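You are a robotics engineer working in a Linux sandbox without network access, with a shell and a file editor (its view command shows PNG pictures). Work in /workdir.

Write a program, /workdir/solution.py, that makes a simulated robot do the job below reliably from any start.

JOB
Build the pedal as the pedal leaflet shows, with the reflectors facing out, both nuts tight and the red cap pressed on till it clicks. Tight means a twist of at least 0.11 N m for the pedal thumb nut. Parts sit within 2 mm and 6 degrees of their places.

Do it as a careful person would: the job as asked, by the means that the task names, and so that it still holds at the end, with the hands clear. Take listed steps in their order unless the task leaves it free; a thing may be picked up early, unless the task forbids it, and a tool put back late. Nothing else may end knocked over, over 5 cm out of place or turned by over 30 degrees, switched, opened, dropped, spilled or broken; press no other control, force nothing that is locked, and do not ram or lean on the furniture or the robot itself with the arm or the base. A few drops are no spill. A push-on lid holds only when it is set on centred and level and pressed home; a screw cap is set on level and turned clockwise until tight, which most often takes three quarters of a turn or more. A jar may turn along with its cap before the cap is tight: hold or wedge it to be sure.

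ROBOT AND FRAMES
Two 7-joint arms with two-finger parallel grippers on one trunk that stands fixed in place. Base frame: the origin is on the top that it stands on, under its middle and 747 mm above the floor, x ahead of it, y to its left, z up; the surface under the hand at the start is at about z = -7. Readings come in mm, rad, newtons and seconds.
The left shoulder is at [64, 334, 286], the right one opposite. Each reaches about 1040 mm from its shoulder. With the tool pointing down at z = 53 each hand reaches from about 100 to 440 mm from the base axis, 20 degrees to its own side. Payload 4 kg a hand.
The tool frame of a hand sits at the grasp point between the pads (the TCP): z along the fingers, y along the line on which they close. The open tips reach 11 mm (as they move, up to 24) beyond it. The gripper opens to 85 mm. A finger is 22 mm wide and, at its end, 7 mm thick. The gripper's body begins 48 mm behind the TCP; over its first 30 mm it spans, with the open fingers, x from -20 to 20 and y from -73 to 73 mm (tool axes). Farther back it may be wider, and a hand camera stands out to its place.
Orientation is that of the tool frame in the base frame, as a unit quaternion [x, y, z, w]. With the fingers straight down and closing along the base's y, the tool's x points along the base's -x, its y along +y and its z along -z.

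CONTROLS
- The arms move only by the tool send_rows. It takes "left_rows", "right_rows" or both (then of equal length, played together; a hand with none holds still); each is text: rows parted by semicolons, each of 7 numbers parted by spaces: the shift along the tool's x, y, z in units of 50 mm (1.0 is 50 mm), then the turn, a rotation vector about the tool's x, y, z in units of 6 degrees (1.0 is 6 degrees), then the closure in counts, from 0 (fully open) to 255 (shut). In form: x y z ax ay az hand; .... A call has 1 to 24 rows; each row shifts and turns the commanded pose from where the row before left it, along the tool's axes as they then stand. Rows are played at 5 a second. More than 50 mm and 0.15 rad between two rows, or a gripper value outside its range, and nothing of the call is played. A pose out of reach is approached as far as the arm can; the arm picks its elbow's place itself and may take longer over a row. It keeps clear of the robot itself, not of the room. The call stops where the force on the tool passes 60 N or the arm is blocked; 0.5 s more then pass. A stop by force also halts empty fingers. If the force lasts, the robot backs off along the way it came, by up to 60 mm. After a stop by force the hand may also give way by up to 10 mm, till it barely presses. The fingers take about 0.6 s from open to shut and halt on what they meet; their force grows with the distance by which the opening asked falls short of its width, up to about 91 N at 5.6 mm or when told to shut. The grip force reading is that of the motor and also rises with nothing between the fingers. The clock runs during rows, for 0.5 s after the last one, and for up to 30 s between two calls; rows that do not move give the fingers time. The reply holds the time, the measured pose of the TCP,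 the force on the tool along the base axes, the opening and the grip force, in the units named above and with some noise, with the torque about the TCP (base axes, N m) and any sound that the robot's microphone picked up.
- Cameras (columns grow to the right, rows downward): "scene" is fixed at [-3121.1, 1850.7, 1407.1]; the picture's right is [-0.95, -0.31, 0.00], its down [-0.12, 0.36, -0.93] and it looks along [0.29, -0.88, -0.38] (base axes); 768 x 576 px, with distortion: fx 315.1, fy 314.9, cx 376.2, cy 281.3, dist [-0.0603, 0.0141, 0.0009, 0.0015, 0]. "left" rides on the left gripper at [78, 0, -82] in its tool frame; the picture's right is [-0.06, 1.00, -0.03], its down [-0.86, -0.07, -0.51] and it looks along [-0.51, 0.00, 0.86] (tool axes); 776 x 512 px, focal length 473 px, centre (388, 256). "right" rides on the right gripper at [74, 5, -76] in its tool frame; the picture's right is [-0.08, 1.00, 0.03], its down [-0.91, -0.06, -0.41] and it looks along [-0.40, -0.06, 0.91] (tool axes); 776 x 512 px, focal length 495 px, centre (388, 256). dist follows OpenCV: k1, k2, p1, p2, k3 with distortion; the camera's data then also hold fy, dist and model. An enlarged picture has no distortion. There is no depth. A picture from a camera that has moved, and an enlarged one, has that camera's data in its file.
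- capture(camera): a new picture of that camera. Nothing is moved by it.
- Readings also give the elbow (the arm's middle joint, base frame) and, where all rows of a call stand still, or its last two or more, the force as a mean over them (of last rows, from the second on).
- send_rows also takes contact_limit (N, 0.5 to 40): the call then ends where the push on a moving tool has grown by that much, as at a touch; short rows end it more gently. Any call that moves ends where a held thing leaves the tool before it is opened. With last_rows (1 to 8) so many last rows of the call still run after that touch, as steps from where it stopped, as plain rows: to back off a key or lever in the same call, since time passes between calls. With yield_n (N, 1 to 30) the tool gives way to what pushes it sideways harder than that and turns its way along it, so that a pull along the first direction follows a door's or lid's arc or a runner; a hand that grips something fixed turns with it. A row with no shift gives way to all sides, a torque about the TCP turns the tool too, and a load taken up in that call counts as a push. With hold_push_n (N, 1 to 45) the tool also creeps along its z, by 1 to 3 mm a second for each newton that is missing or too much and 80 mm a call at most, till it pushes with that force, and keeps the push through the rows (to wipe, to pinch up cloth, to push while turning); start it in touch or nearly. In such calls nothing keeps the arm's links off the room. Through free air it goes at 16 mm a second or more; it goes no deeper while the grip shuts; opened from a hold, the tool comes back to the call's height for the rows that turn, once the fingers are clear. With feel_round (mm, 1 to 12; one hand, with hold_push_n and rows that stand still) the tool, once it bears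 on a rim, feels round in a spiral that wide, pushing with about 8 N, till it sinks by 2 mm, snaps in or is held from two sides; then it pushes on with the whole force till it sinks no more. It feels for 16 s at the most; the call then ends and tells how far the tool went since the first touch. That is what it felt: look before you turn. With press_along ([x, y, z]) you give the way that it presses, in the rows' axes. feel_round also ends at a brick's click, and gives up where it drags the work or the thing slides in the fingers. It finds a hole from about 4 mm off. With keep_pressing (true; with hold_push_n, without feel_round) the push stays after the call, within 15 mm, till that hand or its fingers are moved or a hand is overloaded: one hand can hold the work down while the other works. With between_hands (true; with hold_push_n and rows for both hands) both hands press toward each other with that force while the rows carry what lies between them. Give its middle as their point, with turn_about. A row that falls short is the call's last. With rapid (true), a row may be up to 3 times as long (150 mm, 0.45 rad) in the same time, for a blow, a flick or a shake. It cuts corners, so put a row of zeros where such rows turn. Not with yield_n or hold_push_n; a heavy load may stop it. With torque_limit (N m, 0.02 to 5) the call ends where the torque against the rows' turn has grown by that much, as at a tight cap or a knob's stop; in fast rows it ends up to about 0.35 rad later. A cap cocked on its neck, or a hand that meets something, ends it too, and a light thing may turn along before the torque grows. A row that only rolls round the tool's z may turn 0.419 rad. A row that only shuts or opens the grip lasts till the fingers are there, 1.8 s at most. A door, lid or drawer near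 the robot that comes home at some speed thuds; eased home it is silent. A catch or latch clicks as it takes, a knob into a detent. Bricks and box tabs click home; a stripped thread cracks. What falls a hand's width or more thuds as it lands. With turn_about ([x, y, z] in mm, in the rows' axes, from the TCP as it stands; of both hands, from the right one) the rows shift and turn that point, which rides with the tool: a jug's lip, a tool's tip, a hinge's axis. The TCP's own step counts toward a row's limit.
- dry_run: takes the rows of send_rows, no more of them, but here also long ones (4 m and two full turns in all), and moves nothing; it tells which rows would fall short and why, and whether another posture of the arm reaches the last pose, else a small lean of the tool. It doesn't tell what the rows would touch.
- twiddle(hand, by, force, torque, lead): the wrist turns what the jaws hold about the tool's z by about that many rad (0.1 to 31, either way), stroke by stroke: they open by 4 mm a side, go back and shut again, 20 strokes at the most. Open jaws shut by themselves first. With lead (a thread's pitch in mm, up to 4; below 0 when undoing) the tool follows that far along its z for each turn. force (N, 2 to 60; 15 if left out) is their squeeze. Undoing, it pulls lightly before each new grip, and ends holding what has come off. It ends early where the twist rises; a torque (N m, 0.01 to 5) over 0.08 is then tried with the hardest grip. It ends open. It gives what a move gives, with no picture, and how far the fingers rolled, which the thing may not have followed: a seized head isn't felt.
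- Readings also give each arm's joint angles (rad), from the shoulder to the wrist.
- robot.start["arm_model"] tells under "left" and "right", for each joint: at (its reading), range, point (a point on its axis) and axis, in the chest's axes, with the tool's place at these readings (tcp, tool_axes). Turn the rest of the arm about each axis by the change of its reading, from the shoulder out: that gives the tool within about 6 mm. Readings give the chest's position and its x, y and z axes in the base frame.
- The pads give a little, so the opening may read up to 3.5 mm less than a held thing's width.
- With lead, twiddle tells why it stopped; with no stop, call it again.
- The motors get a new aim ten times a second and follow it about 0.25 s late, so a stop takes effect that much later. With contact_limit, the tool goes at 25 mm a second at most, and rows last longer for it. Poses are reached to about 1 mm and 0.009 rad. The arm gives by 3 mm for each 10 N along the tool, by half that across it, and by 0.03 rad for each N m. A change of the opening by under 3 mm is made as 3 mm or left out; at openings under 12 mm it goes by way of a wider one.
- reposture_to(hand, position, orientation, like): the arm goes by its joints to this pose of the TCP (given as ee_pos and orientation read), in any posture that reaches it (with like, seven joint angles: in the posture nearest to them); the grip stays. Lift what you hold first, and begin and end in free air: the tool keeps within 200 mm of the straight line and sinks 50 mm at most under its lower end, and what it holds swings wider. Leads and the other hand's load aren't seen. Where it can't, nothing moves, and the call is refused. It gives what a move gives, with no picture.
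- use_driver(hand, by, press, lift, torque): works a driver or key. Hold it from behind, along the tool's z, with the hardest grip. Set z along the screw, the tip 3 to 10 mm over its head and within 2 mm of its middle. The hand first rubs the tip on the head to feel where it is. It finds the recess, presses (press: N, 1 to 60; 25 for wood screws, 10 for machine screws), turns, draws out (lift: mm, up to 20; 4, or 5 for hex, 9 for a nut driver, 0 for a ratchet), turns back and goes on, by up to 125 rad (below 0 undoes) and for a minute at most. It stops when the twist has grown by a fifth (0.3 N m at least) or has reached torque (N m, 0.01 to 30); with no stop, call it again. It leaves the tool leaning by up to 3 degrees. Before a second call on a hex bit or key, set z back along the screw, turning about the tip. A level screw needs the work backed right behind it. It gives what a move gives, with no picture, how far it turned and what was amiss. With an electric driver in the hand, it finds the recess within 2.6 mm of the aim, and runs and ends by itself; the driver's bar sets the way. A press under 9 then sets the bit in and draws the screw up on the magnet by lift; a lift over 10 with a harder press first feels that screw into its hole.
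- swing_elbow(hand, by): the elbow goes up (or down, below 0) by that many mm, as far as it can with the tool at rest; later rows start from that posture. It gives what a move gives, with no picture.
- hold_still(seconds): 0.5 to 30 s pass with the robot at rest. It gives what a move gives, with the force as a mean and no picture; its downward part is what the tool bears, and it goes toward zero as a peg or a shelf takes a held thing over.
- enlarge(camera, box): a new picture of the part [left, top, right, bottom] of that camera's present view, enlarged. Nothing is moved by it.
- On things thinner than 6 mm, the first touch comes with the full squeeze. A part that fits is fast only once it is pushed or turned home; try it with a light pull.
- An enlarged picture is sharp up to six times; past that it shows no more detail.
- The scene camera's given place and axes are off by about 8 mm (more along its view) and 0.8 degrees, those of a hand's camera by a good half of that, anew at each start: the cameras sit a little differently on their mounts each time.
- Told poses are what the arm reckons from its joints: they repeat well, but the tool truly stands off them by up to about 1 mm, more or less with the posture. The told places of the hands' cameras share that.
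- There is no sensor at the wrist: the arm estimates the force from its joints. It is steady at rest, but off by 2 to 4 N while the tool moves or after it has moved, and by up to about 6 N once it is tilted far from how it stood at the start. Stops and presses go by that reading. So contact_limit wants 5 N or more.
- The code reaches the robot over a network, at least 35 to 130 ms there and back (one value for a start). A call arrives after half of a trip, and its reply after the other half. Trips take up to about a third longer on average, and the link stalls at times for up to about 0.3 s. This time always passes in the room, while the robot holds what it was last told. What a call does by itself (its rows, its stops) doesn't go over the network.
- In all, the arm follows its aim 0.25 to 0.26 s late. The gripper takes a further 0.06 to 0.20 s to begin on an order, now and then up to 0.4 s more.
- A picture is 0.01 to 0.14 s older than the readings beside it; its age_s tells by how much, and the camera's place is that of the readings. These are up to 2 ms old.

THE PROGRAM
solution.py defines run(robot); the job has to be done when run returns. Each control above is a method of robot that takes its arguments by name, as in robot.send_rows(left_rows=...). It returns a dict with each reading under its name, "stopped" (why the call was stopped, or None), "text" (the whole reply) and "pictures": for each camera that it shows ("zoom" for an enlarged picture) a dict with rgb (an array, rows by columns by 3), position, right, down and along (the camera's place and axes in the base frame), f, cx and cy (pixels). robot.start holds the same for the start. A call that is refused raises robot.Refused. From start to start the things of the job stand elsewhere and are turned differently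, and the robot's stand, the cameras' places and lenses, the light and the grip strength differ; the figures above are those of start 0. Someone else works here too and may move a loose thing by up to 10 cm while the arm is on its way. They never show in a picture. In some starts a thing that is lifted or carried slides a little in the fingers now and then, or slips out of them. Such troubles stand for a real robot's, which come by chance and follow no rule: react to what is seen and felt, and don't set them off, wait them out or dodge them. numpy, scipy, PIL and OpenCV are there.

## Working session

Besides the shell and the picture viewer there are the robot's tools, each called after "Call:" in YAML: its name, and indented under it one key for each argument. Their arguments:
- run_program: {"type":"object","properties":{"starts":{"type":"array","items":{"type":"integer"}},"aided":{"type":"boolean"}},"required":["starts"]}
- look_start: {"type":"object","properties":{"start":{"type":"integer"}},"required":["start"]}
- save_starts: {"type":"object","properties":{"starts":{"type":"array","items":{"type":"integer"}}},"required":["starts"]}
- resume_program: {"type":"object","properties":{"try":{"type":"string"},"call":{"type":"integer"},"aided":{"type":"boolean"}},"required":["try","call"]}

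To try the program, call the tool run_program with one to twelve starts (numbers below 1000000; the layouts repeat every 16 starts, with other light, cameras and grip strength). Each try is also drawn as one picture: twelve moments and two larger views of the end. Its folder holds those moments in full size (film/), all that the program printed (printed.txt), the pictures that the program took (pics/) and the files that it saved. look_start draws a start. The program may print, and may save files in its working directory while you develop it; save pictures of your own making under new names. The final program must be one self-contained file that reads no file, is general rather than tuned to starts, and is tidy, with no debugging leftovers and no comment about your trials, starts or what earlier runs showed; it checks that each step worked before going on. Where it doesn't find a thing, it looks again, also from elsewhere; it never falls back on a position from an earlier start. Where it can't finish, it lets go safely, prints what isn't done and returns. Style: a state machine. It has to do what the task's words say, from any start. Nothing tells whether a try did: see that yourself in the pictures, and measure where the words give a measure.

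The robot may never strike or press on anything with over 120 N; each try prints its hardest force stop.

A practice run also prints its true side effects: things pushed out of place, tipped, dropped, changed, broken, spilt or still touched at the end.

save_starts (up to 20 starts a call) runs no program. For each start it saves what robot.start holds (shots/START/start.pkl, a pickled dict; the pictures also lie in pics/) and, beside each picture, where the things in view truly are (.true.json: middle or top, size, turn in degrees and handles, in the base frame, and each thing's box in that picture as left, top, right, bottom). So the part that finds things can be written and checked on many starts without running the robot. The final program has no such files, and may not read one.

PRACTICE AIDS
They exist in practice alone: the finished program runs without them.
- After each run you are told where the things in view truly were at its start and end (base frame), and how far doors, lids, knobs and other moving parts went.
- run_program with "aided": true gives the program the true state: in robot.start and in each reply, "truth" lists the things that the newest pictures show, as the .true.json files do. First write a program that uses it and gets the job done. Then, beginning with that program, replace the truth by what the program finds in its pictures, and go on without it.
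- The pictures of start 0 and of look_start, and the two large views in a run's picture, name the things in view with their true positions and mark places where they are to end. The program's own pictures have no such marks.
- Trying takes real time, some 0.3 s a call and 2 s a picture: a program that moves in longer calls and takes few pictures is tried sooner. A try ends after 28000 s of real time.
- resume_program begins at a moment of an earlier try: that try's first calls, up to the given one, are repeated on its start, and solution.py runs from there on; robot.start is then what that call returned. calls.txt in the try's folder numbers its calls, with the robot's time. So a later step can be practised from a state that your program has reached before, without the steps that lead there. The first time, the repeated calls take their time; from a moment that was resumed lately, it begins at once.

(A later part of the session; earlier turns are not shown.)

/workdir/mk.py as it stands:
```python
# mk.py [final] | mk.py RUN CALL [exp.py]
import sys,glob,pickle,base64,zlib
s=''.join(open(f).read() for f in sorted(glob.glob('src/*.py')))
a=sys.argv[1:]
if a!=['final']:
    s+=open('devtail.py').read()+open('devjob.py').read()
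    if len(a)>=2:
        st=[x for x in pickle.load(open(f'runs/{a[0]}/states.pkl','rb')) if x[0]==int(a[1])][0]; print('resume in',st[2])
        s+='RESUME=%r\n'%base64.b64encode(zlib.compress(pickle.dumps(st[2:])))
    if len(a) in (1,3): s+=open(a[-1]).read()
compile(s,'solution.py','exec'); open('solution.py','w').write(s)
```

```bash
cd /workdir && cat src/d_hand.py
```

```text
# --------------------------------------------------------------------------- the arms

WRIST_BACK, UPPER_ARM, FOREARM = 309.5, 420.8, 314.4
GIVE = 0.4  # mm for each N
SAFE_HEIGHT = 330.0


def tool_rotation(heading, pitch=0.0):
    """Fingers down with the camera toward the heading; pitch swings the fingers toward the camera."""
    return spin(heading * Z) @ np.diag([1.0, -1.0, -1.0]) @ spin(pitch * Y)


def heading_of(pose):
    return bearing_of(np.cross(Z, pose[:3, 1]))


def counts_of(gap):
    return int(np.clip(round(255 * (1 - gap / 85.0)), 0, 255))


class Trouble(Exception):
    """A step did not go as planned."""


class Hand:
    """One arm with its gripper and camera. aim is the commanded pose, pose the measured one."""

    def __init__(self, robot, name):
        self.robot, self.name = robot, name
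        self.side = 1 if name == "left" else -1
        start = robot.start
        foot, shoulder = np.array(start["arm_model"][name]["point"][:2]) + start["chest position"]
        self.shoulder = np.array([foot[0], foot[1], shoulder[2]])
        self.clicked = False
        self.read(start)
        self.aim, self.readings = self.pose, 1
        self.counts = counts_of(self.gap)
        self.told_mount = inv(self.pose) @ camera_pose(start["pictures"][name])
        self.focal = float(start["pictures"][name]["f"])
        self.picture_size = np.array(np.shape(start["pictures"][name]["rgb"])[1::-1], float)
        self.correction, self.white = np.eye(4), np.full(3, 130.0)
        self.parking = self.resting(self.side * 75)
        self.barred = []

    # ---- readings

    def read(self, reply):
        self.reply = reply
        rotation = Rotation.from_quat(reply[self.name + "_orientation"]).as_matrix()
        self.pose = frame(reply[self.name + "_ee_pos"], rotation)
        self.force = np.array(reply[self.name + "_wrist_force"], float)
        self.gap = float(reply[self.name + "_finger_gap"])
        self.squeeze = float(reply[self.name + "_gripper_force"])
        self.joints = np.array(reply[self.name + "_joint angles"], float)
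        self.clicked |= any(sound in str(reply.get("heard")) for sound in ("snap", "click"))
        return reply

    @property
    def mount(self):
        return self.told_mount @ self.correction

    def capture(self):
        return View(self.robot.capture(camera=self.name)["pictures"][self.name], self, self.gap)

    def pixels(self, pose, points):
        """Where points of the base frame would lie in the picture from a tool pose."""
        seen = carry(inv(pose @ self.mount), points)
        return self.picture_size / 2 + self.focal * seen[..., :2] / np.maximum(seen[..., 2:], 1)

    def zoom(self, points):
        """An enlarged picture that holds these points of the base frame."""
        size = self.picture_size
        pixels = np.clip(self.pixels(self.pose, points), 0, size)
        span = size * np.clip(np.max((np.ptp(pixels, axis=0) + 24) / size), 1 / 5, 1)
        corner = np.clip((pixels.min(0) + pixels.max(0) - span) / 2, 0, size - span)
        box = [int(v) for v in (*corner, *(corner + span))]
        return View(self.robot.enlarge(camera=self.name, box=box)["pictures"]["zoom"], self, self.gap)

    # ---- kinematics

    def wrist(self, pose):
        """Where the wrist is from the shoulder."""
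        return pose[:3, 3] - WRIST_BACK * pose[:3, 2] - self.shoulder

    def resting(self, bearing):
        """A high pose where the upper arm stands upright, so that the shoulder unwinds without swinging the hand."""
        return frame(self.shoulder * [1, 1, 0] + spin(bearing * Z) @ [315, 0, SAFE_HEIGHT], tool_rotation(bearing))

    def posture(self, pose):
        """The joint angles for a tool pose, with the elbow up."""
        reach = self.wrist(pose)
        length, outward = np.linalg.norm(reach), unit(reach * [1, 1, 0])
        hinge = np.array([-outward[1], outward[0], 0])
        bend = np.arccos(np.clip((length ** 2 - UPPER_ARM ** 2 - FOREARM ** 2) / (2 * UPPER_ARM * FOREARM), -1, 1))
        lean = np.arccos(reach[2] / length) - np.arctan2(FOREARM * np.sin(bend), UPPER_ARM + FOREARM * np.cos(bend))
        forearm = np.sin(lean + bend) * outward + np.cos(lean + bend) * Z
        inward = np.cos(lean + bend) * outward - np.sin(lean + bend) * Z
        fingers = pose[:3, 2]
        return np.array([-self.side * np.arctan2(outward[1], outward[0]), lean, 0.0, bend,
                         self.side * np.arctan2(fingers @ hinge, fingers @ inward),
                         np.arccos(np.clip(fingers @ forearm, -1, 1)),
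                         -self.side * np.arctan2(forearm @ pose[:3, 1], forearm @ pose[:3, 0])])

    def strain(self, pose):
        """A cost that grows toward the ends of the arm's range, and is infinite beyond them."""
        length, angles = np.linalg.norm(self.wrist(pose)), np.degrees(self.posture(pose))
        swivel, _, _, _, twist, bend, roll = np.abs(angles)
        if not 252 < length < 718 or swivel > 150 or twist > 120 or not 8 < bend < 112 or roll > 162:
            return np.inf
        refusals = sum(np.linalg.norm((pose - old)[:2, 3]) < 40 and np.linalg.norm((pose - old)[:3, :3]) < 0.6
                       for old in self.barred)
        to_other_arm = np.linalg.norm((carry(pose, -100 * Z) - self.shoulder * [1, -1, 1])[:2])
        return (8 * ramp(length, 280, 252) + 10 * ramp(length, 640, 718) + 150 * ramp(angles[0], 88, 118)
                + 8 * ramp(twist, 60, 120) + 8 * ramp(bend, 30, 8) + 8 * ramp(bend, 95, 112)
                + 10 * ramp(roll, 110, 162) + roll / 60 + 20 * ramp(to_other_arm, 130, 100) + 200 * refusals)

    def wound_heading(self, pose, roll=0.0):
        """The tool's heading, counted so that the wrist's last joint is nearest to that angle."""
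        middle = bearing_of(self.wrist(pose)) - self.side * np.degrees(roll)
        return middle + wrap(heading_of(pose) - middle)

    def route(self, goals, step):
        """Poses from the aim through the goals, one for each row. The wrist never winds through its stop."""
        poses, start, heading = [], self.aim, self.wound_heading(self.aim, self.joints[6])
        for goal in goals:
            sweep = wrap(heading_of(goal) - heading)
            if abs(sweep) > 10:
                sweep = self.wound_heading(goal) - heading
            lean = tool_rotation(heading).T @ start[:3, :3]
            swing = unspin(lean.T @ tool_rotation(heading + sweep).T @ goal[:3, :3])
            shift = goal[:3, 3] - start[:3, 3]
            count = np.ceil(max(np.linalg.norm(shift) / step, (np.linalg.norm(swing) + abs(sweep)) / 8, 1e-6))
            poses += [frame(start[:3, 3] + t * shift, tool_rotation(heading + t * sweep) @ lean @ spin(t * swing))
                      for t in np.arange(1, count + 1) / count]
            start, heading = goal, heading + sweep
        return poses

    # ---- motion

    def rows(self, poses):
        rows, last = [], self.aim
        for pose in poses:
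            change = inv(last) @ pose
            numbers = [*(change[:3, 3] / 50), *(unspin(change[:3, :3]) / 6)]
            rows.append(" ".join(f"{v:.6f}" for v in numbers) + f" {self.counts}")
            last = pose
        return {self.name + "_rows": "; ".join(rows)}

    def play(self, poses, **options):
        """Play one row for each pose. Returns why the robot stopped, or None."""
        for first in range(0, len(poses), 24):
            batch = poses[first:first + 24]
            reply = self.read(self.robot.send_rows(**self.rows(batch), **options))
            self.aim = batch[-1]
            if reply["stopped"] or "hold_push_n" in options:
                self.forget_aim()
            if reply["stopped"]:
                return reply["stopped"]
        return None

    def forget_aim(self):
        self.aim, self.readings = self.pose, 0

    def miss(self, goal):
        """How far the tool stands from a pose, in mm, with 1 mm for each degree."""
        change = inv(goal) @ self.pose
        return np.linalg.norm(change[:3, 3]) + np.linalg.norm(unspin(change[:3, :3]))

    def go(self, *goals, step=40.0, slack=3.0):
        """Move through free air. Each arrival also sharpens the estimate of the commanded pose."""
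        stopped = self.play(self.route(goals, step) + [goals[-1]])
        if stopped and "left the tool" in stopped and len(goals) == 1:
            stopped = self.play(self.route(goals, step) + [goals[-1]])
        if stopped:
            raise Trouble(f"the {self.name} arm was stopped on its way: {stopped}")
        for corrections_left in (2, 1, 0):
            miss, change = self.miss(goals[-1]), inv(self.aim) @ self.pose
            self.readings = min(self.readings + 1, 4) if miss < 3 else 1
            self.aim = self.aim @ frame(change[:3, 3] / self.readings, spin(unspin(change[:3, :3]) / self.readings))
            if not (corrections_left and 3 <= miss <= 25):
                break
            self.play(self.route(goals[-1:], 10.0) + [goals[-1]])
        if miss > slack:
            raise Trouble(f"the {self.name} arm fell short of its aim")

    def can_follow(self, goals):
        poses = self.route(goals, 200.0)
        keep = np.unique(np.linspace(0, len(poses) - 1, 24).round().astype(int))
        return "every row is in reach" in self.robot.dry_run(**self.rows([poses[i] for i in keep]))["text"]

    def approach(self, goal, step, limit):
        """Move till the goal or a touch. Returns whether something was touched."""
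        before = self.force
        stopped = self.play(self.route([goal], step), contact_limit=limit)
        return bool(stopped) or np.linalg.norm(self.force - before) > limit

    def push_down(self, force, seconds, **options):
        """Press straight down where the tool stands, then ease off by as much as the arm has given."""
        down = [float(v) for v in -self.aim[2, :3]]
        if not self.play([self.aim] * round(5 * seconds), hold_push_n=force, press_along=down, **options):
            self.aim = raised(self.pose, -GIVE * np.clip(self.force[2], 0, force))
            self.play([self.pose] * 2)
            self.forget_aim()

    def open_to(self, gap):
        if self.counts != counts_of(gap):
            self.counts = counts_of(gap)
            self.play([self.aim])

    def grips(self, width):
        return self.squeeze > 8 and width - 3.3 < self.gap < width + 2.5

    def twiddle(self, **options):
        reply = self.read(self.robot.twiddle(hand=self.name, **options))
        self.counts = counts_of(self.gap)
        self.forget_aim()
        return reply

    def is_twisted(self):
        return abs(self.joints[0]) > 2.75 or abs(self.joints[2]) > 2.95 or abs(self.joints[4]) > 2.2

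    def straighten(self):
        """Take up the plain elbow-up posture where the tool stands, if the arm finds a way to it."""
        pose = self.aim
        for _ in range(3):
            with contextlib.suppress(self.robot.Refused):
                self.read(self.robot.reposture_to(
                    hand=self.name, position=pose[:3, 3].tolist(), like=self.posture(pose).tolist(),
                    orientation=Rotation.from_matrix(pose[:3, :3]).as_quat().tolist()))
                break
            with contextlib.suppress(self.robot.Refused):
                self.read(self.robot.swing_elbow(hand=self.name, by=100))
        self.forget_aim()
```

```bash
cd /workdir && cat src/g_plan.py
```

```text
# --------------------------------------------------------------------------- planning


class Terrain:
    """Height maps of what stands on the bench, 1 mm to the cell, with the things widened by several margins."""

    CORNER, SIZE = np.array([-340.0, -980.0]), (1200, 1960)
    SLOPE, TOP = 1.8, 280.0  # of the leaflets' stands

    def __init__(self, bench, parts):
        board, scale = bench.sized(bench.board), bench.scale
        prisms = [carry(board, layers_of(BOARD_OUTLINE, [0]))]
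        prisms += [carry(board, layers_of(outline, [height])) for outline, height, _ in FIXTURES]
        prisms += [np.array(layers_of(outline + column, [height])) for column in bench.columns
                   for outline, height in ((circle(50), 900), (rectangle(-56, 56, -56, 56), 0))]
        prisms += [carry(bench.sized(part.pose), corners) for part in parts for corners in part.kind.shape.corners]
        places = level_grid(self.CORNER + 2, self.CORNER + self.SIZE, 5.0, 0.0)
        leaflets = np.minimum(self.SLOPE * bench.distance_off_table(places), self.TOP) * (places[..., 0] > 360)
        self.wall = places[(leaflets > 20) & (np.abs(places[..., 1]) < 500), 0].min(initial=540) - 10, bench.table_z
        ground = cv2.resize(np.float32(bench.table_z + leaflets), self.SIZE)
        self.maps = {margin: ground.copy() for margin in (1, 4, 7, 18)}
        for prism in sorted(prisms, key=lambda corners: corners[:, 2].max()):
            outline = cv2.convexHull(np.int32(np.rint(8 * (prism[:, :2] - self.CORNER))))
            for margin, heights in self.maps.items():
                cv2.fillConvexPoly(heights, outline, prism[:, 2].max(), shift=3)
                cv2.polylines(heights, [outline], True, prism[:, 2].max(), 2 * margin - 1, shift=3)
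        self.travel_z = bench.jig[2, 3] + scale * ROD_TOP + 18

    def over(self, points, margin):
        cells = np.clip(np.rint(points[:, :2] - self.CORNER).astype(int), 0, np.array(self.SIZE) - 1)
        return np.min(points[:, 2] - self.maps[margin][cells[:, 1], cells[:, 0]])

    def headroom(self, pose, *gaps, roomy=False):
        """How far the hand could sink from a pose before it touches, or before it comes near if roomy."""
        gaps = tuple(int(round(gap)) for gap in gaps)
        fingers, body = carry(pose, finger_points(gaps)), carry(pose, body_points(max(gaps)))
        if roomy:
            return min(self.over(fingers, 4), self.over(body, 18) - 12, self.over_wall(pose))
        return min(self.over(fingers, 1), self.over(body, 7) - 2, self.over_wall(pose))

    def over_wall(self, pose):
        """How far the wrist and forearm of a leaning hand stay over the leaflets, taken as one sloping wall."""
        x, z = carry(pose, -WRIST_BACK * Z)[::2] - self.wall
        return np.inf if pose[2, 2] < -0.97 else z - 65 - np.clip(self.SLOPE * (x + 60), 0, self.TOP)

    def aloft(self, pose, load=()):
        """The pose raised, if need be, so that the hand and the points that it holds clear the jig."""
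        points = np.r_[finger_points((20,)), body_points(40), np.reshape(load, (-1, 3))]
        return raised(pose, max(0, self.travel_z - carry(pose, points)[:, 2].min()))

    def way(self, hand, goal, load=()):
        """Poses by which a hand rises and gets over a goal: straight, or else upright over the middle of the bench."""
        start, goal = self.aloft(hand.aim, load), self.aloft(goal, load)
        passed = hand.route([start, goal], 40.0)[len(hand.route([start], 40.0)):-1]
        if all(np.isfinite(hand.strain(pose)) and self.headroom(pose, 60, roomy=True) > 0 for pose in passed):
            return [start, goal]
        stops = [frame([np.clip(x, 240, 330), y, z], tool_rotation(heading_of(pose)))
                 for pose in (start, goal) for x, y, z in [pose[:3, 3]]]
        return [start, *(self.aloft(stop, load) for stop in stops), goal]


class Errand(enum.Enum):
    """What a grasp is for, with what it costs to have to take the part again afterward."""
    SEAT = 0
    SET_DOWN = 35
    SLIDE = 60


class Grasp:
    """A way for one hand to take a part. The goal is the tool's pose where it lets go again."""

    def __init__(self, hand, pose, width, opening, purchase, cost):
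        self.hand, self.pose, self.width, self.opening = hand, pose, width, opening
        self.purchase, self.cost = purchase, cost
        self.errand = self.goal = None


def pinches(part, scale):
    """Where a part can be pinched: the point, the closing direction, the width, points of contact, a cost."""
    kind, rotation = part.kind, part.pose[:3, :3]
    up = rotation.T @ Z
    if kind.period:
        directions = [(Y, 0), (-Y, 0), (X, 5), (-X, 5)]
    elif abs(up[2]) > 0.97:
        directions = [(spin(angle * Z) @ X, 0) for angle in range(0, 360, 15)]
    else:
        directions = [(spin(roll * Z) @ unit(np.cross(up, Z)), abs(wrap(roll, 180)))
                      for roll in (0, 180, 20, -20, 160, 200)]
    if not (kind.reversible or part.upright):
        directions += [(rotation.T @ spin(angle * Z) @ X, 45) for angle in range(0, 360, 15)]
    heights = [kind.hold, kind.size[2] - kind.hold] if kind.tall else [kind.hold]
    places = [height * Z + aside * X for height in heights for aside in ((0, -28, 28) if kind is PLATE else (0,))]
    for direction, cost in directions + [(Z, 20), (-Z, 20)]:
        extent = kind.shape.points @ direction
        width, by_ends = scale * np.ptp(extent), abs(direction[2]) > 0.5
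        if abs(direction @ up) > 0.6 or width > 70:
            continue
        spread = box_points((-4, -4, -4), (4, 4, 4), 2.0) * (1 - np.abs(direction) if by_ends or kind.period else Z)
        for place in [kind.middle] if by_ends else places:
            point = place + direction * ((extent.min() + extent.max()) / 2 - place @ direction)
            if (point - kind.middle) @ up > -12:
                contact = carry(part.pose, scale * np.clip(point + spread, kind.low, kind.high))
                yield carry(part.pose, scale * point), rotation @ direction, width, contact, cost + abs(place[0])


def grasps_of(part, scale, hands, terrain):
    """All the grasps of a part that the arms reach and that touch nothing else."""
    for point, closing, width, contact, cost in pinches(part, scale):
        fingers = unit(closing * closing[2] - Z)
        upright = np.c_[np.cross(closing, fingers), closing, fingers]
        for pitch in (0, 10, -10, 20, -20, 30, -30, -38, 45, 52, 60):
            rotation = upright @ spin(pitch * Y)
            centred = frame(point + (part.kind.bite - tip_reach(width)) * rotation[:, 2], rotation)
            able = [hand for hand in hands if np.isfinite(hand.strain(centred) + hand.strain(raised(centred, 140)))]
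            options = []
            for aside, spare in itertools.product((0, 4, -4), (12, 6)) if able else ():
                pose, opening = centred @ frame(aside * X), max(width + spare, 13)
                pose = raised(pose, max(0, 0.2 - terrain.headroom(pose, width, opening)))
                x, _, z = carry(inv(pose), contact).T
                purchase = np.minimum(11 - np.abs(x), tip_reach(width) - z).max()
                if purchase > 1.8:
                    cramped = terrain.headroom(pose, opening, roomy=True) < -1
                    extra = 0.5 * abs(aside) + 12 - spare + 8 * cramped + 10 * ramp(purchase, 5, 2)
                    options.append((extra, pose, opening, purchase))
                    if extra == 0:
                        break
            if options:
                extra, pose, opening, purchase = min(options, key=lambda option: option[0])
                extra += cost + 0.25 * abs(pitch)
                for hand in able:
                    yield Grasp(hand, pose, width, opening, purchase, extra + hand.strain(pose))


def tool_for(held, middle, up, heading, place):
    """The tool pose that brings a held part's middle to a place, with a direction of the tool frame upward."""
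    rotation = tool_rotation(heading) @ swing_onto(up, -Z)
    return frame(place - rotation @ carry(held, middle), rotation)


def standing_end(kind, held):
    """The direction, in the tool frame, that points up when the held part stands as it is fitted."""
    return -held[:3, 2] if kind.reversible and held[2, 2] > 0 else held[:3, 2]


def seating(grasp, kind, held, seat, scale, terrain):
    """The cost and the tool pose with which a held part would be home in its seat; None if there is none."""
    up, middle = standing_end(kind, held), scale * kind.middle
    lean = angle_between(up, -Z)
    if lean > 33 or abs(up[1]) > 0.2 or kind.period and abs(held[1, 1]) < 0.9:
        return None
    options = []
    for heading in bearing_of(seat[:3, 0]) + np.array([0, 180]):
        pose = tool_for(held, middle, up, heading, carry(seat, middle))
        twist = wrap(bearing_of((pose @ held)[:3, 0]) - bearing_of(seat[:3, 0]), kind.period) if kind.period else 0
        pose = tool_for(held, middle, up, heading - twist, carry(seat, middle))
        short = max(0, -terrain.headroom(pose, grasp.width, grasp.width + 8))
        cost = 0.4 * lean + max(grasp.hand.strain(raised(pose, rise)) for rise in (short, 100))
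        if abs(twist) < 30 and short < 40 and np.isfinite(cost):
            options.append((cost, pose))
    return min(options, key=lambda option: option[0], default=None)


def free_spots(bench, others):
    """Clear places on the board, within reach of both hands, where a part can be put down; the best first."""
    board = bench.sized(bench.board)
    spots = carry(board, level_grid([-300.0, -50.0], [301, 71], 20, 0).reshape(-1, 3))
    things = np.concatenate([bench.points(part)[::5] for part in others]
                            + [carry(board, layers_of(outline, [0])) for outline, _, _ in FIXTURES])
    room = np.linalg.norm(spots[:, None, :2] - things[:, :2], axis=2).min(1)
    merit = np.minimum(room, 70) - 0.15 * np.linalg.norm(spots[:, :2] - [290, 0], axis=1)
    for _ in range(5):
        best = spots[merit.argmax()]
        merit[np.linalg.norm(spots - best, axis=1) < 90] = -np.inf
        yield best


def setting_down(grasp, kind, held, scale, terrain, spots):
    """The cost and the tool pose with which to put a held part down: upright, else along the board; or None."""
    points, middle = carry(held @ grow(scale), kind.shape.points), scale * kind.middle
    if kind.period:
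        sides = [held[:3, 0], held[:3, 1]] if kind is BLOCK else [held[:3, 0]] if kind is REFLECTOR else []
    else:
        sides = [unit(np.cross(held[:3, 2], X if abs(held[1, 2]) > 0.7 else Y))]
    as_found = grasp.pose[2, :3]
    ways = [(standing_end(kind, held), 0), (as_found, 250)] + [(sign * side, 100) for side in sides for sign in (1, -1)]
    options = []
    for (up, penalty), (rank, spot) in itertools.product(ways, enumerate(spots)):
        lean = angle_between(up, -Z)
        for heading in range(0, 360, 30) if lean < 65 and abs(up[1]) < 0.4 else ():
            pose = tool_for(held, middle, up, heading, spot)
            pose = raised(pose, spot[2] - carry(pose, points)[:, 2].min())
            cost = (penalty * (1 + 0.3 * abs((pose @ held)[0, 2])) + 4 * rank + 0.25 * lean
                    + grasp.hand.strain(pose) + grasp.hand.strain(raised(pose, 140)))
            if np.isfinite(cost):
                drop = max(0, -terrain.headroom(pose, grasp.width, grasp.width + 10))
                if drop < (4 if kind.tall else 9):
                    cramped = terrain.headroom(pose, grasp.width + 10, roomy=True) < -drop - 1
                    options.append((cost + drop * max(drop, 3) + 8 * cramped, raised(pose, drop)))
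    return min(options, key=lambda option: option[0], default=None)


def way_out(points, terrain):
    """The shortest level shift that takes a hemmed-in part into the open; None if there is none, or no need."""
    if terrain.over(points, 18) > -3:
        return None
    for distance, angle in itertools.product(range(10, 41, 5), range(0, 360, 15)):
        shifts = np.outer(np.arange(5, distance + 11, 5), spin(angle * Z) @ X)
        if (all(terrain.over(points + shift, 18) > -3 for shift in shifts[-3:])
                and all(abs(terrain.over(points + shift, 1)) < 3 for shift in shifts)):
            return shifts[-1]
    return None


def sliding(grasp, shift, terrain):
    """The cost and the tool pose with which a pinched part is slid by a shift; None if it can't be."""
    if shift is None:
        return None
    poses = [frame(share * shift + 2 * Z) @ grasp.pose for share in (0.25, 0.5, 0.75, 1)]
    if min(terrain.headroom(pose, grasp.width, grasp.width + 8) for pose in poses) < 0:
        return None
    return grasp.hand.strain(poses[-1]) + 30 * ramp(grasp.purchase, 6, 2), poses[-1]


def plan_grasp(part, seat, bench, hands, failed):
    """The best grasp from which a part can go to its seat, else to a place where it is easier to take; or None."""
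    others = bench.pedal() + [other for other in bench.loose if other is not part]
    terrain = Terrain(bench, others)
    grasps = list(grasps_of(part, bench.scale, hands, terrain))
    for grasp in grasps:
        grasp.cost += sum(40 * ramp(np.linalg.norm(unspin(old.pose[:3, :3].T @ grasp.pose[:3, :3])), 45, 0)
                          for old in failed if old.hand is grasp.hand)
    grasps.sort(key=lambda grasp: grasp.cost)
    spots, shift = list(free_spots(bench, others)), way_out(bench.points(part), terrain)
    best, least = None, np.inf
    for errand in Errand:
        for grasp in itertools.takewhile(lambda grasp: grasp.cost + errand.value < least, grasps):
            held = inv(grasp.pose) @ part.pose
            if errand is Errand.SEAT:
                onward = seating(grasp, part.kind, held, seat, bench.scale, terrain)
            elif errand is Errand.SET_DOWN:
                onward = setting_down(grasp, part.kind, held, bench.scale, terrain, spots)
            else:
                onward = sliding(grasp, shift, terrain)
            if onward and grasp.cost + errand.value + onward[0] < least:
                best, least = grasp, grasp.cost + errand.value + onward[0]
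                best.errand, best.goal = errand, onward[1]
    return best
```

```bash
cd /workdir && sed -n 175,215p runs/042_start130/calls.txt | tr '\n' ';'; echo; cat devtail.py; cat devjob.py; cat mv.py; cat rep.sh; ls runs/042_start130/film
```

```text
175 298.0 s send_rows;176 298.1 s enlarge;177 299.9 s send_rows;178 299.9 s enlarge;179 302.3 s send_rows;180 303.2 s send_rows;181 305.7 s send_rows;182 305.8 s dry_run;183 306.6 s send_rows;184 307.4 s send_rows;185 307.5 s dry_run;186 308.3 s send_rows;187 309.1 s send_rows;188 309.3 s dry_run;189 310.1 s send_rows;190 310.9 s send_rows;191 310.9 s enlarge;192 311.3 s dry_run;193 312.1 s send_rows;194 312.9 s send_rows;195 313.0 s dry_run;196 313.8 s send_rows;197 314.6 s send_rows;198 314.7 s dry_run;199 315.5 s send_rows;200 316.3 s send_rows;201 316.4 s enlarge;202 316.7 s dry_run;203 317.5 s send_rows;204 318.3 s send_rows;205 318.4 s dry_run;206 319.2 s send_rows;207 320.0 s send_rows;208 320.1 s dry_run;209 320.9 s send_rows;210 321.7 s send_rows;211 321.8 s enlarge;212 322.2 s dry_run;213 322.9 s send_rows;214 323.7 s send_rows;215 323.9 s dry_run;

# ---------------- development harness
import pickle, time
np.set_printoptions(precision=2, suppress=True, linewidth=220)
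LOG = open('log.txt', 'w')
def log(*a): print(*a, file=LOG, flush=True)
def short(h):
    r = h.reply
    return 'p%s F%s Tz%.2f gap%.1f sq%.0f %s' % (h.pose[:3, 3], h.force, r[h.name + '_ft_torque'][2], h.gap, h.squeeze, [l[:150] for l in r['text'].split('\n') if not l.startswith(('left_', 'right_', 'chest', 'time_s')) and 'joints allow' not in l] or '')
def ps(P): return '%s yaw%.1f tilt%s' % (P[:3, 3], bearing_of(P[:3, 0]), np.degrees(P[:2, 2]).round(1))
class Spy:
    def __init__(s, robot):
        s.r = robot; s.start = robot.start; s.Refused = robot.Refused; s.n = 0; s.calls = 0; s.last = robot.start; s.truth = robot.start.get('truth'); s.full = open('moves.txt', 'w')
    def __getattr__(s, name):
        f = getattr(s.r, name)
        def call(**k):
            r = f(**k); s.calls += 1
            if name in ('capture', 'enlarge'):
                pic = dict(list(r['pictures'].values())[0]); pic['rgb'] = cv2.imencode('.png', pic['rgb'], [cv2.IMWRITE_PNG_COMPRESSION, 1])[1]
                d = {a: v for a, v in s.last.items() if a not in ('pictures', 'arm_model')}
                s.truth = d['truth'] = r.get('truth'); d['pic'] = pic; d['hand'] = k['camera']; d['box'] = k.get('box')
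                pickle.dump(d, open('s%03d_%s.pkl' % (s.n, k['camera']), 'wb')); s.n += 1
                print(s.calls, name, 'pic', s.n - 1, file=s.full, flush=True)
            elif name == 'dry_run':
                print(s.calls, name, r['text'][:300], file=s.full, flush=True)
            else:
                s.last = r
                h = k.get('hand') or ('left' if 'left_rows' in k else 'right')
                rows = k.get(h + '_rows', '')
                print(s.calls, 't%.0f' % r['time_s'], name[:7], h[0], rows.count(';') + 1, rows.split(' ')[-1], {a: b for a, b in k.items() if 'rows' not in a and a not in ('hand', 'position', 'orientation', 'like')} or '', r[h + '_ee_pos'], 'F', r[h + '_wrist_force'], 'g', r[h + '_finger_gap'], r[h + '_gripper_force'], 'q', np.array(r[h + '_joint angles']),
                      [l[:220] for l in r['text'].split('\n') if not l.startswith(('left_', 'right_', 'chest', 'time_s')) and 'joints allow' not in l] or '', file=s.full, flush=True)
            return r
        return call

KN={'bearing':'pedal bearing','barrel':'pedal barrel','tread block':'rubber tread block','reflector':'pedal reflector','end plate':'pedal end plate','thumb nut':'pedal thumb nut','red cap':'dust cap','jig':'pedal spindle in its jig'}
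def instrument(robot):
    import traceback
    def tr(b, p):
        c = carry(b.sized(p.pose), p.kind.centre if p.kind is not JIG else [0, 0, 18.55]); T = [t for t in robot.truth or [] if t['name'] == KN[p.kind.name]]
        if not T: return ''
        t = min(T, key=lambda t: np.linalg.norm(t['centre'] - c)); return ' | err%s yaw%d tilt%d' % ((c - t['centre']).round(1), t['yaw'], t['tilt'])
    def ds(b, p): return '%s m%.2f %s%s' % (p.kind.name, p.merit, ps(p.pose), tr(b, p))
    def wrapm(cls, name, fmt):
        f = getattr(cls, name)
        def g(s, *a, **k):
            t = time.process_time(); r = f(s, *a, **k); log('   ', name, '#%d' % (robot.n - 1), '%.1fs' % (time.process_time() - t), fmt(s, r, *a)); return r
        g.__name__ = name; setattr(cls, name, g)
    ref = Bench.refine; fit0 = fit
    def fit1(*a): r = fit0(*a); SZ.append(r[0][-1]); return r
    SZ = []; globals()['fit'] = fit1
    def refine(s, *a, **k): s.last = ref(s, *a, **k); return s.last
    Bench.refine = refine
    wrapm(Bench, 'confirm', lambda s, r, v, p: ds(s, r) + ' moved%s' % (r.pose[:3, 3] - p.pose[:3, 3]).round(1))
    wrapm(Bench, 'study', lambda s, r, *a: ds(s, r))
    wrapm(Bench, 'follow_jig', lambda s, r, *a: ds(s, s.last) + ' sz%.3f' % SZ[-1])
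    wrapm(Bench, 'find_jig', lambda s, r, *a: ps(s.jig))
    wrapm(Bench, 'follow_block', lambda s, r, *a: 'm%.2f ' % s.last.merit + ps(inv(s.jig) @ s.last.pose) + tr(s, s.last))
    wrapm(Bench, 'find_on_jig', lambda s, r, v, st: '%s m%.2f ' % (st.title, r.merit) + ps(inv(s.seat(st)) @ r.pose) + tr(s, r))
    wrapm(Bench, 'find_in_hand', lambda s, r, v, k, h: '%s m%.2f d%s r%s' % (k.name, r.merit, carry(r.pose, k.middle) - carry(h, k.middle), unspin(r.pose[:3, :3] @ h[:3, :3].T)) + tr(s, Part(k, v.tool @ r.pose)) + ' sz%.3f' % SZ[-2])
    wrapm(Bench, 'take_stock', lambda s, r, *a: 'scale %.3f board %s\n' % (s.scale, ps(s.board)) + '\n'.join('        %s m%.2f %s' % (p.kind.name, p.merit, ps(p.pose)) for p in s.loose))
    G = globals(); pg, fb = plan_grasp, fit_camera_to_bench
    def plan(*a):
        g = pg(*a)
        if g is None: return None
        log('    plan', g.hand.name, g.pose[:3, 3], 'head%.0f pitch%.0f w%.1f open%.0f cost%.0f' % (heading_of(g.pose), np.degrees(np.arcsin(g.pose[2, 0])), g.width, g.opening, g.cost), {'SEAT': 'seat', 'SET_DOWN': 'STAGE', 'SLIDE': 'STAGE-SLIDE'}[g.errand.name], 'pur%.1f' % g.purchase); return g
    def fitb(fv, v, *a):
        r = fb(fv, v, *a); log('    cal', v[0].hand.name, v[0].hand.correction[:3, 3], '->', r[0][:3, 3], unspin(r[0][:3, :3]), 'board', ps(r[1]), 'jig', ps(r[2]), 's%.4f' % r[3]); return r
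    G['plan_grasp'], G['fit_camera_to_bench'] = plan, fitb
    pr = print
    def prn(*a, **k):
        if 'file' not in k: log('  >>', *a)
        pr(*a, **k)
    G['print'] = prn
    at = Job.attempt
    def attempt(s, action):
        log(action.__name__.upper(), s.steps[0].title if s.steps else '', 'call', robot.calls, 't%.0f' % robot.last['time_s']); pr('#', action.__name__.upper(), file=robot.full)
        save_state(s, action.__name__, robot)
        return at(s, action)
    Job.attempt = attempt
KINDS = {k.name: k for k in (BEARING, BARREL, BLOCK, REFLECTOR, PLATE, NUT, CAP, JIG)}
def freeze(o, job, memo):
    if isinstance(o, Kind): return ('@kind', o.name)
    if isinstance(o, Step): return ('@step', LEAFLET.index(o))
    if isinstance(o, State): return ('@state', o.name)
    if isinstance(o, Errand): return ('@errand', o.name)
    if isinstance(o, Spy): return ('@robot',)
    if isinstance(o, (Part, Bench, Grasp, Hand)):
        if id(o) in memo: return ('@ref', id(o))
        memo.add(id(o)); return ('@obj', id(o), type(o).__name__, [(k, freeze(v, job, memo)) for k, v in vars(o).items() if k not in ('reply', 'last')])
    if isinstance(o, list): return [freeze(v, job, memo) for v in o]
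    if isinstance(o, dict): return ('@dict', [(freeze(k, job, memo), freeze(v, job, memo)) for k, v in o.items()])
    return o
def thaw(o, robot, memo):
    if isinstance(o, list): return [thaw(v, robot, memo) for v in o]
    if isinstance(o, tuple) and o and isinstance(o[0], str) and o[0][0] == '@':
        t = o[0][1:]
        if t == 'obj':
            r = memo[o[1]] = object.__new__(globals()[o[2]])
            for k, v in o[3]: setattr(r, k, thaw(v, robot, memo))
            if o[2] == 'Hand': r.picture_size = np.array([776., 512.])
            return r
        if t == 'errand': return Errand[o[1]]
        if t == 'dict': return {thaw(k, robot, memo): thaw(v, robot, memo) for k, v in o[1]}
        return robot if t == 'robot' else memo[o[1]] if t == 'ref' else KINDS[o[1]] if t == 'kind' else LEAFLET[o[1]] if t == 'step' else State[o[1]]
    return o
STATES = []
def save_state(job, name, robot):
    STATES.append((robot.calls, robot.n, name, freeze(vars(job), job, set())))
    pickle.dump(STATES, open('states.pkl', 'wb'))
RESUME = None
def run(robot):
    import traceback
    robot = Spy(robot); instrument(robot)
    try:
        if RESUME:
            import base64, zlib
            name, st = pickle.loads(zlib.decompress(base64.b64decode(RESUME)))
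            job = object.__new__(Job); vars(job).update(thaw(st, robot, {}))
            for h in job.hands: h.read(robot.start); vars(h).setdefault('barred', [])
            if 'experiment' in globals(): name = experiment(job, robot)
            if name: job.run(State[name.upper()])
        else:
            Job(robot).run()
    except Exception:
        log(traceback.format_exc()); raise
import sys,re
# mv.py RUN a-b [a-b..]
L=open(f'runs/{sys.argv[1]}/moves.txt').read().split('\n')
R=[tuple(map(int,a.split('-'))) for a in sys.argv[2:]]; n=0
for l in L:
    m=re.match(r'(\d+) ',l)
    if m: n=int(m[1])
    if any(a<=n<=b for a,b in R) and (m or l.startswith('#')) and 'every row is in reach' not in l:
        l=l.replace('the force on the tool changed by as much as was asked','TOUCH').replace('send_ro ','').replace("'contact_limit': ",'cl').replace(', ',' ')
        l=re.sub(r'; the commanded pose now[^"\]]*','',l)
        if 'twiddle' not in l and 'Q' not in __import__('os').environ: l=re.sub(r' q \[[^\]]*\]','',l)
        print(l[:340])
# rep.sh PREFIX: anomalies of all runs with that prefix
cd /workdir; R=$(ls runs | grep "^$1")
python3 lg.py $R | grep -v "^[a-z ]* t[0-9]*: \(SURVE@0 \)\?PICK@[0-9]* CARRY@[0-9]* INSER@[0-9]* \(PRESS@[0-9]* \|TIGHT@[0-9]* \)\?CHECK@[0-9]*$" | grep -v '^ *$\|TEST DROP\|WITHD\|is built' | cut -c1-170
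for r in $R; do grep -H "leant on\|thud\|crack" runs/$r/moves.txt | sed -E "s/runs\///; s/\/moves.txt//; s/send_ro //; s/F \[[^]]*\]//; s/'head pan[^']*'//; s/'hardest[^']*'//" | cut -c1-210 | head -4; done
00_0s.png
01_22s.png
02_45s.png
03_65s.png
04_99s.png
05_118s.png
06_150s.png
07_186s.png
08_223s.png
09_265s.png
10_329s.png
11_379s.png
```

```bash
cd /workdir && cp solution.py solution_042.py && python3 mk.py && echo dev built
```

```text
dev built
```

Call:
run_program:
  starts: [130,127,132]
  aided: false

```text
start 130: the program ran to its end; ended at 961 s after 362 calls; force stops 0; side effects: none; picture: runs/043_start130/film.png
truly, at the start (base frame, mm): pedal reflector middle [317.0, 360.0, 32.0], turned 85.0 degrees; pedal reflector middle [307.0, 277.0, 32.0], turned 80.0 degrees; pedal end plate middle [345.0, -131.0, 15.0], turned -95.0 degrees; pedal thumb nut middle [242.0, -19.0, 9.0], turned 21.0 degrees; pedal thumb nut middle [290.0, -79.0, 9.0], turned 111.0 degrees; dust cap middle [302.0, -317.0, -2.0], turned 59.0 degrees; pedal leaflet middle [615.0, -169.0, 123.0], turned -90.0 degrees; cassette leaflet middle [609.0, 312.0, 123.0], turned -90.0 degrees; pedal board middle [294.0, 84.0, 5.0], turned -90.0 degrees; pedal spindle in its jig middle [243.0, 84.0, 58.0], turned -90.0 degrees
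truly, at the end (base frame, mm): pedal bearing middle [243.0, 84.0, 44.0], turned -122.0 degrees; pedal bearing middle [243.0, 84.0, 97.0], turned 84.0 degrees; pedal barrel middle [243.0, 84.0, 70.0], turned 18.0 degrees; rubber tread block middle [243.0, 112.0, 70.0], turned 90.0 degrees; pedal reflector middle [244.0, 48.0, 70.0], turned -89.0 degrees; rubber tread block middle [244.0, 56.0, 70.0], turned -89.0 degrees; pedal reflector middle [243.0, 121.0, 70.0], turned 90.0 degrees; pedal end plate middle [243.0, 84.0, 101.0], turned -90.0 degrees; pedal thumb nut middle [243.0, 58.0, 109.0], turned -118.0 degrees; pedal thumb nut middle [243.0, 110.0, 109.0], turned -48.0 degrees; dust cap middle [243.0, 84.0, 110.0], turned 44.0 degrees
The lower bearing is home.
The barrel is home.
The upper bearing is home.
The first tread block is home.
carry: the right arm fell short of its aim
carry: the right arm fell short of its aim
carry: the right arm fell short of its aim
set_down: the right arm fell short of its aim
The second tread block is home.
The first reflector is home.
The second reflector is home.
The end plate is home.
The first thumb nut is home.
The second thumb nut is home.
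The red cap is home.
The pedal is built.

start 127: the program ran to its end; ended at 985 s after 386 calls; force stops 0; side effects: none; picture: runs/043_start127/film.png
truly, at the start (base frame, mm): pedal barrel middle [259.0, -444.0, 41.0], turned -91.0 degrees; rubber tread block middle [362.0, -40.0, 41.0], turned 91.0 degrees; rubber tread block middle [265.0, -349.0, 41.0], turned 66.0 degrees; pedal end plate middle [317.0, -437.0, 23.0], turned -65.0 degrees; pedal thumb nut middle [377.0, -426.0, 6.0], turned 156.0 degrees; dust cap middle [295.0, -507.0, 17.0], turned 2.0 degrees; cassette leaflet middle [581.0, 4.0, 136.0], turned -91.0 degrees; pedal leaflet middle [532.0, -517.0, 136.0], turned -94.0 degrees
truly, at the end (base frame, mm): pedal barrel middle [212.0, -220.0, 80.0], turned 17.0 degrees; rubber tread block middle [213.0, -191.0, 80.0], turned 88.0 degrees; pedal reflector middle [214.0, -183.0, 79.0], turned 87.0 degrees; rubber tread block middle [212.0, -248.0, 80.0], turned -91.0 degrees; pedal reflector middle [211.0, -257.0, 79.0], turned 89.0 degrees; pedal end plate middle [212.0, -220.0, 112.0], turned 89.0 degrees; pedal thumb nut middle [212.0, -193.0, 120.0], turned 91.0 degrees; pedal thumb nut middle [212.0, -246.0, 120.0], turned 158.0 degrees; dust cap middle [212.0, -220.0, 120.0], turned 122.0 degrees
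pick: the left arm fell short of its aim
The lower bearing is home.
The barrel is home.
The upper bearing is home.
The first tread block is home.
The second tread block is home.
The first reflector is home.
The second reflector is home.
The end plate is home.
The first thumb nut is home.
The second thumb nut is home.
check: the red cap stands 1.7 mm high
The red cap is home.
The pedal is built.

start 132: the program ran to its end; ended at 1236 s after 421 calls; force stops 0; side effects: none; picture: runs/043_start132/film.png
truly, at the start (base frame, mm): pedal barrel middle [349.0, -406.0, 36.0], turned -65.0 degrees; pedal reflector middle [306.0, 216.0, 35.0], turned -97.0 degrees; rubber tread block middle [185.0, 114.0, 36.0], turned -176.0 degrees; pedal reflector middle [303.0, 101.0, 35.0], turned 85.0 degrees; pedal end plate middle [313.0, -293.0, 18.0], turned 87.0 degrees; pedal thumb nut middle [263.0, -237.0, 11.0], turned 95.0 degrees; dust cap middle [319.0, -371.0, 11.0], turned -45.0 degrees; pedal leaflet middle [538.0, -325.0, 123.0], turned -88.0 degrees; pedal board middle [263.0, -69.0, 7.0], turned -93.0 degrees; pedal spindle in its jig middle [209.0, -66.0, 63.0], turned -93.0 degrees; cassette leaflet middle [586.0, 147.0, 123.0], turned -93.0 degrees
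truly, at the end (base frame, mm): pedal bearing middle [209.0, -66.0, 48.0], turned -112.0 degrees; pedal bearing middle [209.0, -66.0, 103.0], turned 7.0 degrees; pedal barrel middle [209.0, -66.0, 75.0], turned 37.0 degrees; rubber tread block middle [208.0, -95.0, 75.0], turned -92.0 degrees; pedal reflector middle [208.0, -103.0, 74.0], turned -92.0 degrees; rubber tread block middle [212.0, -36.0, 75.0], turned 86.0 degrees; pedal reflector middle [212.0, -27.0, 74.0], turned 87.0 degrees; pedal end plate middle [210.0, -66.0, 108.0], turned 87.0 degrees; pedal thumb nut middle [211.0, -39.0, 116.0], turned -22.0 degrees; pedal thumb nut middle [208.0, -93.0, 116.0], turned -79.0 degrees; dust cap middle [210.0, -66.0, 117.0], turned 56.0 degrees
The lower bearing is home.
The barrel is home.
The upper bearing is home.
The first tread block is home.
The second tread block is home.
The first reflector is home.
The second reflector is home.
The end plate is home.
The first thumb nut is home.
The second thumb nut is home.
The red cap is home.
The pedal is built.
```

```bash
cd /workdir && Q=1 python3 mv.py 043_start130 172-204; grep -n -A14 "PICK second tread" runs/043_start130/log.txt | cut -c1-200 | head -50
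```

```text
173 t295 r 18 75  [243.3 58.5 160.2] F [1.8 -2.4 0.1] g 60.0 0.0 q [-1.79 -0.47 -2.74  1.78 -0.23  0.93  2.81] 
174 enlarge pic 38
# CHOOSE
# PICK
176 t303 r 24 164  [173.6 243.9 155.9] F [-0.1 -0.8 0.7] g 30.0 0.0 q [-1.48 -1.02 -2.16  1.   -0.82  1.59 -0.26] 
177 t305 r 7 164  [155.1 292.5 155.1] F [1.4 -1.0 0.7] g 30.0 0.1 q [-1.49 -1.06 -2.1   0.92 -1.    1.6  -1.06] 
178 enlarge pic 39
179 t307 r 5 164  [156.0 292.4 93.6] F [1.5 -2.0 -0.6] g 30.0 0.0 q [-1.47 -1.13 -2.12  1.01 -1.05  1.49 -0.99] 
180 enlarge pic 40
181 t309 r 8 164 {cl8} [155.8 292.1 55.0] F [0.5 -1.7 2.0] g 30.0 0.1 q [-1.48 -1.18 -2.16  1.04 -1.06  1.42 -0.96] 
182 t310 r 1 212  [155.8 292.1 55.1] F [0.5 -1.6 2.2] g 18.4 13.9 q [-1.48 -1.18 -2.16  1.04 -1.06  1.42 -0.96] 
183 t313 r 11 212  [156.1 292.2 165.0] F [0.9 -1.3 1.8] g 18.4 14.1 q [-1.49 -1.06 -2.1   0.91 -1.    1.61 -1.05] ['right hand out of reach approached as far as the arm can: row 9 (row 9: the arm would meet the other arm; short by 14.0 mm and 0.0 rad)']
# CARRY
184 dry_run right hand would fall short: row 1 (row 1: the arm would meet the other arm; short by 29.0 mm and 0.0 rad; another posture of the arm reaches the last pose)
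185 t314 r 12 212  [156.0 292.2 164.7] F [1.0 -1.4 1.6] g 18.4 13.6 q [-1.49 -1.06 -2.1   0.91 -1.    1.61 -1.05] ['right hand out of reach approached as far as the arm can: row 1 (row 1: the arm would meet the other arm; short by 29.0 mm and 0.0 rad)']
# RECOVER
186 t314 r 3 212  [156.0 292.2 164.7] F [1.1 -1.3 1.7] g 18.4 13.5 q [-1.49 -1.06 -2.1   0.91 -1.    1.61 -1.05] ['right hand out of reach approached as far as the arm can: row 1 (row 1: the arm would meet the other arm; short by 15.0 mm and 0.0 rad)']
# CARRY
187 dry_run right hand would fall short: row 1 (row 1: the arm would meet the other arm; short by 30.0 mm and 0.0 rad; another posture of the arm reaches the last pose)
188 t315 r 12 212  [156.0 292.2 164.7] F [1.1 -1.4 1.6] g 18.4 13.7 q [-1.49 -1.06 -2.1   0.91 -1.    1.61 -1.05] ['right hand out of reach approached as far as the arm can: row 1 (row 1: the arm would meet the other arm; short by 30.0 mm and 0.0 rad)']
# RECOVER
189 t316 r 3 212  [156.0 292.2 164.7] F [1.0 -1.4 1.7] g 18.4 13.8 q [-1.49 -1.06 -2.1   0.91 -1.    1.61 -1.05] ['right hand out of reach approached as far as the arm can: row 1 (row 1: the arm would meet the other arm; short by 15.0 mm and 0.0 rad)']
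# CARRY
190 dry_run right hand would fall short: row 1 (row 1: the arm would meet the other arm; short by 30.0 mm and 0.0 rad; another posture of the arm reaches the last pose)
191 t317 r 12 212  [156.0 292.2 164.7] F [1.1 -1.5 1.7] g 18.4 13.5 q [-1.49 -1.06 -2.1   0.91 -1.    1.61 -1.05] ['right hand out of reach approached as far as the arm can: row 1 (row 1: the arm would meet the other arm; short by 30.0 mm and 0.0 rad)']
# RECOVER
192 t318 r 3 212  [156.0 292.2 164.7] F [1.0 -1.2 1.7] g 18.4 13.8 q [-1.49 -1.06 -2.1   0.91 -1.    1.61 -1.05] ['right hand out of reach approached as far as the arm can: row 1 (row 1: the arm would meet the other arm; short by 15.0 mm and 0.0 rad)']
# SET_DOWN
193 enlarge pic 41
194 dry_run right hand would fall short: row 1 (row 1: the arm would meet the other arm; short by 30.0 mm and 0.0 rad; another posture of the arm reaches the last pose)
195 t319 r 12 212  [156.0 292.2 164.7] F [1.1 -1.4 1.6] g 18.4 14.1 q [-1.49 -1.06 -2.1   0.91 -1.    1.61 -1.05] ['right hand out of reach approached as far as the arm can: row 1 (row 1: the arm would meet the other arm; short by 30.0 mm and 0.0 rad)']
# RECOVER
196 t320 r 4 212  [156.0 292.2 164.7] F [1.0 -1.4 1.6] g 18.4 14.5 q [-1.49 -1.06 -2.1   0.91 -1.    1.61 -1.05] ['right hand out of reach approached as far as the arm can: row 1 (row 1: the arm would meet the other arm; short by 10.0 mm and 0.0 rad)']
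197 t321 r 4 212  [161.9 291.1 194.8] F [-1.2 -0.9 0.1] g 18.4 13.9 q [-1.52 -1.03 -2.09  0.85 -0.99  1.68 -1.08] 
# CARRY
199 t325 r 15 212  [242.7 112.2 195.0] F [0.8 -1.8 0.3] g 18.4 13.9 q [-1.5  -0.76 -2.24  1.35 -0.47  1.43  0.8 ] 
200 enlarge pic 42
# INSERT
201 t327 r 3 212  [243.1 111.6 181.2] F [0.3 -0.4 0.7] g 18.4 14.1 q [-1.49 -0.78 -2.24  1.39 -0.47  1.39  0.82] 
202 t330 r 12 212 {cl7} [242.6 111.8 169.8] F [1.2 -1.8 1.1] g 18.4 13.7 q [-1.5  -0.78 -2.26  1.4  -0.47  1.36  0.81] 
203 t334 r 17 212 {cl10} [243.2 112.0 104.3] F [1.9 -1.4 0.4] g 18.4 13.3 q [-1.5  -0.87 -2.29  1.48 -0.55  1.22  0.85] 
204 t335 r 1 176  [243.2 112.0 104.3] F [1.9 -1.3 0.1] g 26.0 0.1 q [-1.5  -0.87 -2.29  1.48 -0.55  1.22  0.85] 
74:PICK second tread block call 174 t295
75-    plan right [156.32 291.67  55.74] head-10 pitch-10 w18.5 open30 cost10 seat pur10.7
76-    confirm #39 0.1s tread block m0.77 [153.94 292.64  -8.03] yaw-9.2 tilt[0. 0.] moved[ 0.   0.6 -0. ]
77-CARRY second tread block call 183 t313
78-  >> carry: the right arm fell short of its aim
79-RECOVER second tread block call 185 t314
80-CARRY second tread block call 186 t314
81-  >> carry: the right arm fell short of its aim
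82-RECOVER second tread block call 188 t315
83-CARRY second tread block call 189 t316
84-  >> carry: the right arm fell short of its aim
85-RECOVER second tread block call 191 t317
86-SET_DOWN second tread block call 192 t318
87-    find_in_hand #41 0.1s tread block m0.74 d[0.44 0.16 0.44] r[-0.07  0.34 -0.18] sz-0.016
88-  >> set_down: the right arm fell short of its aim
```

```bash
cd /workdir && grep -n -B6 -A8 "fell short" runs/043_start127/log.txt | cut -c1-200; Q=1 python3 mv.py 043_start127 56-72
```

```text
14-        reflector m0.48 [304.06  30.85  10.05] yaw99.2 tilt[0. 0.]
15-        end plate m0.47 [ 317.   -436.29   21.39] yaw115.0 tilt[0. 0.]
16-        barrel m0.32 [ 259.68 -442.14   10.29] yaw0.0 tilt[-0.  0.]
17-CHOOSE lower bearing call 56 t88
18-PICK lower bearing call 56 t88
19-    plan left [ 192.14 -367.51   41.94] head-135 pitch10 w18.1 open30 cost9 seat pur6.0
20:  >> pick: the left arm fell short of its aim
21-RECOVER lower bearing call 65 t130
22-CHOOSE lower bearing call 66 t131
23-INSPECT lower bearing call 66 t131
24-    study #21 1.2s bearing m0.79 [ 189.92 -370.7    18.58] yaw-0.0 tilt[-0. -0.]
25-PICK lower bearing call 76 t149
26-    plan left [ 192.51 -368.11   42.44] head45 pitch-10 w18.1 open30 cost12 seat pur6.0
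27-    confirm #22 0.0s bearing m0.87 [ 189.36 -370.94   18.58] yaw-0.0 tilt[-0. -0.] moved[-0.6 -0.2  0. ]
28-CARRY lower bearing call 91 t177
56 enlarge pic 19
# CHOOSE
# PICK
58 t114 r 19 0  [140.4 -634.3 331.3] F [0.2 0.7 -1.6] g 85.1 0.1 q [-0.15 -0.03  1.15  1.79  0.03  1.35 -0.01] 
59 t118 repostu r 1   [141.4 -634.6 330.6] F [1.3 0.8 0.4] g 85.1 0.2 q [-0.39 -0.01  0.93  1.79  0.01  1.35  0.  ] 
60 dry_run left hand would fall short: row 22 (row 22: joint 4 at its end (1 is at the shoulder); short by 9.0 mm and 0.035 rad; another posture of the arm reaches the last pose)
61 t121 l 5 165  [240.3 588.1 329.1] F [-2.3 1.2 -1.0] g 30.4 0.1 q [-0.96  0.02  0.01  1.77  0.    1.35  0.  ] 
62 t122 repostu l 1   [241.1 588.3 330.0] F [-1.9 -0.3 0.5] g 30.4 0.0 q [-0.96  0.02  0.01  1.76  0.    1.36  0.  ] 
64 t127 l 24 165  [236.9 -252.9 186.5] F [-2.5 0.8 0.9] g 30.4 0.2 q [ 0.92  1.   -1.    0.98  0.8   1.5   0.26] 
65 t130 l 6 165  [235.8 -358.3 168.0] F [-1.0 0.0 -1.0] g 30.4 0.1 q [ 1.3   1.3  -0.93  0.07  0.91  1.79  0.97] ['left hand out of reach approached as far as the arm can: row 3 (row 3: joint 4 at its end (1 is at the shoulder); short by 9.0 mm and 0.035 rad)']
# RECOVER
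66 t131 l 1 134  [236.1 -358.5 168.7] F [-1.3 -0.2 -0.1] g 40.3 0.0 q [ 1.3   1.3  -0.93  0.07  0.91  1.79  0.97] 
# CHOOSE
# INSPECT
68 t138 l 24 134  [241.5 449.7 302.2] F [-2.5 -0.7 -1.2] g 40.3 0.0 q [-0.76 -0.21 -0.13  2.05 -0.03  1.29  0.01] 
69 t141 l 9 134  [143.4 634.3 332.2] F [-3.1 0.2 -0.3] g 40.3 0.1 q [-1.08  0.01  0.24  1.77 -0.01  1.36  0.01] 
70 t142 l 2 134  [140.9 634.5 329.5] F [-0.3 1.6 -1.4] g 40.3 0.1 q [-1.08  0.01  0.24  1.78 -0.01  1.35  0.02] 
72 t145 r 10 0  [188.9 -369.3 226.6] F [0.2 0.0 -0.4] g 85.1 0.1 q [-0.18 -0.35  0.08  2.4   0.03  1.09 -0.8 ] 
```

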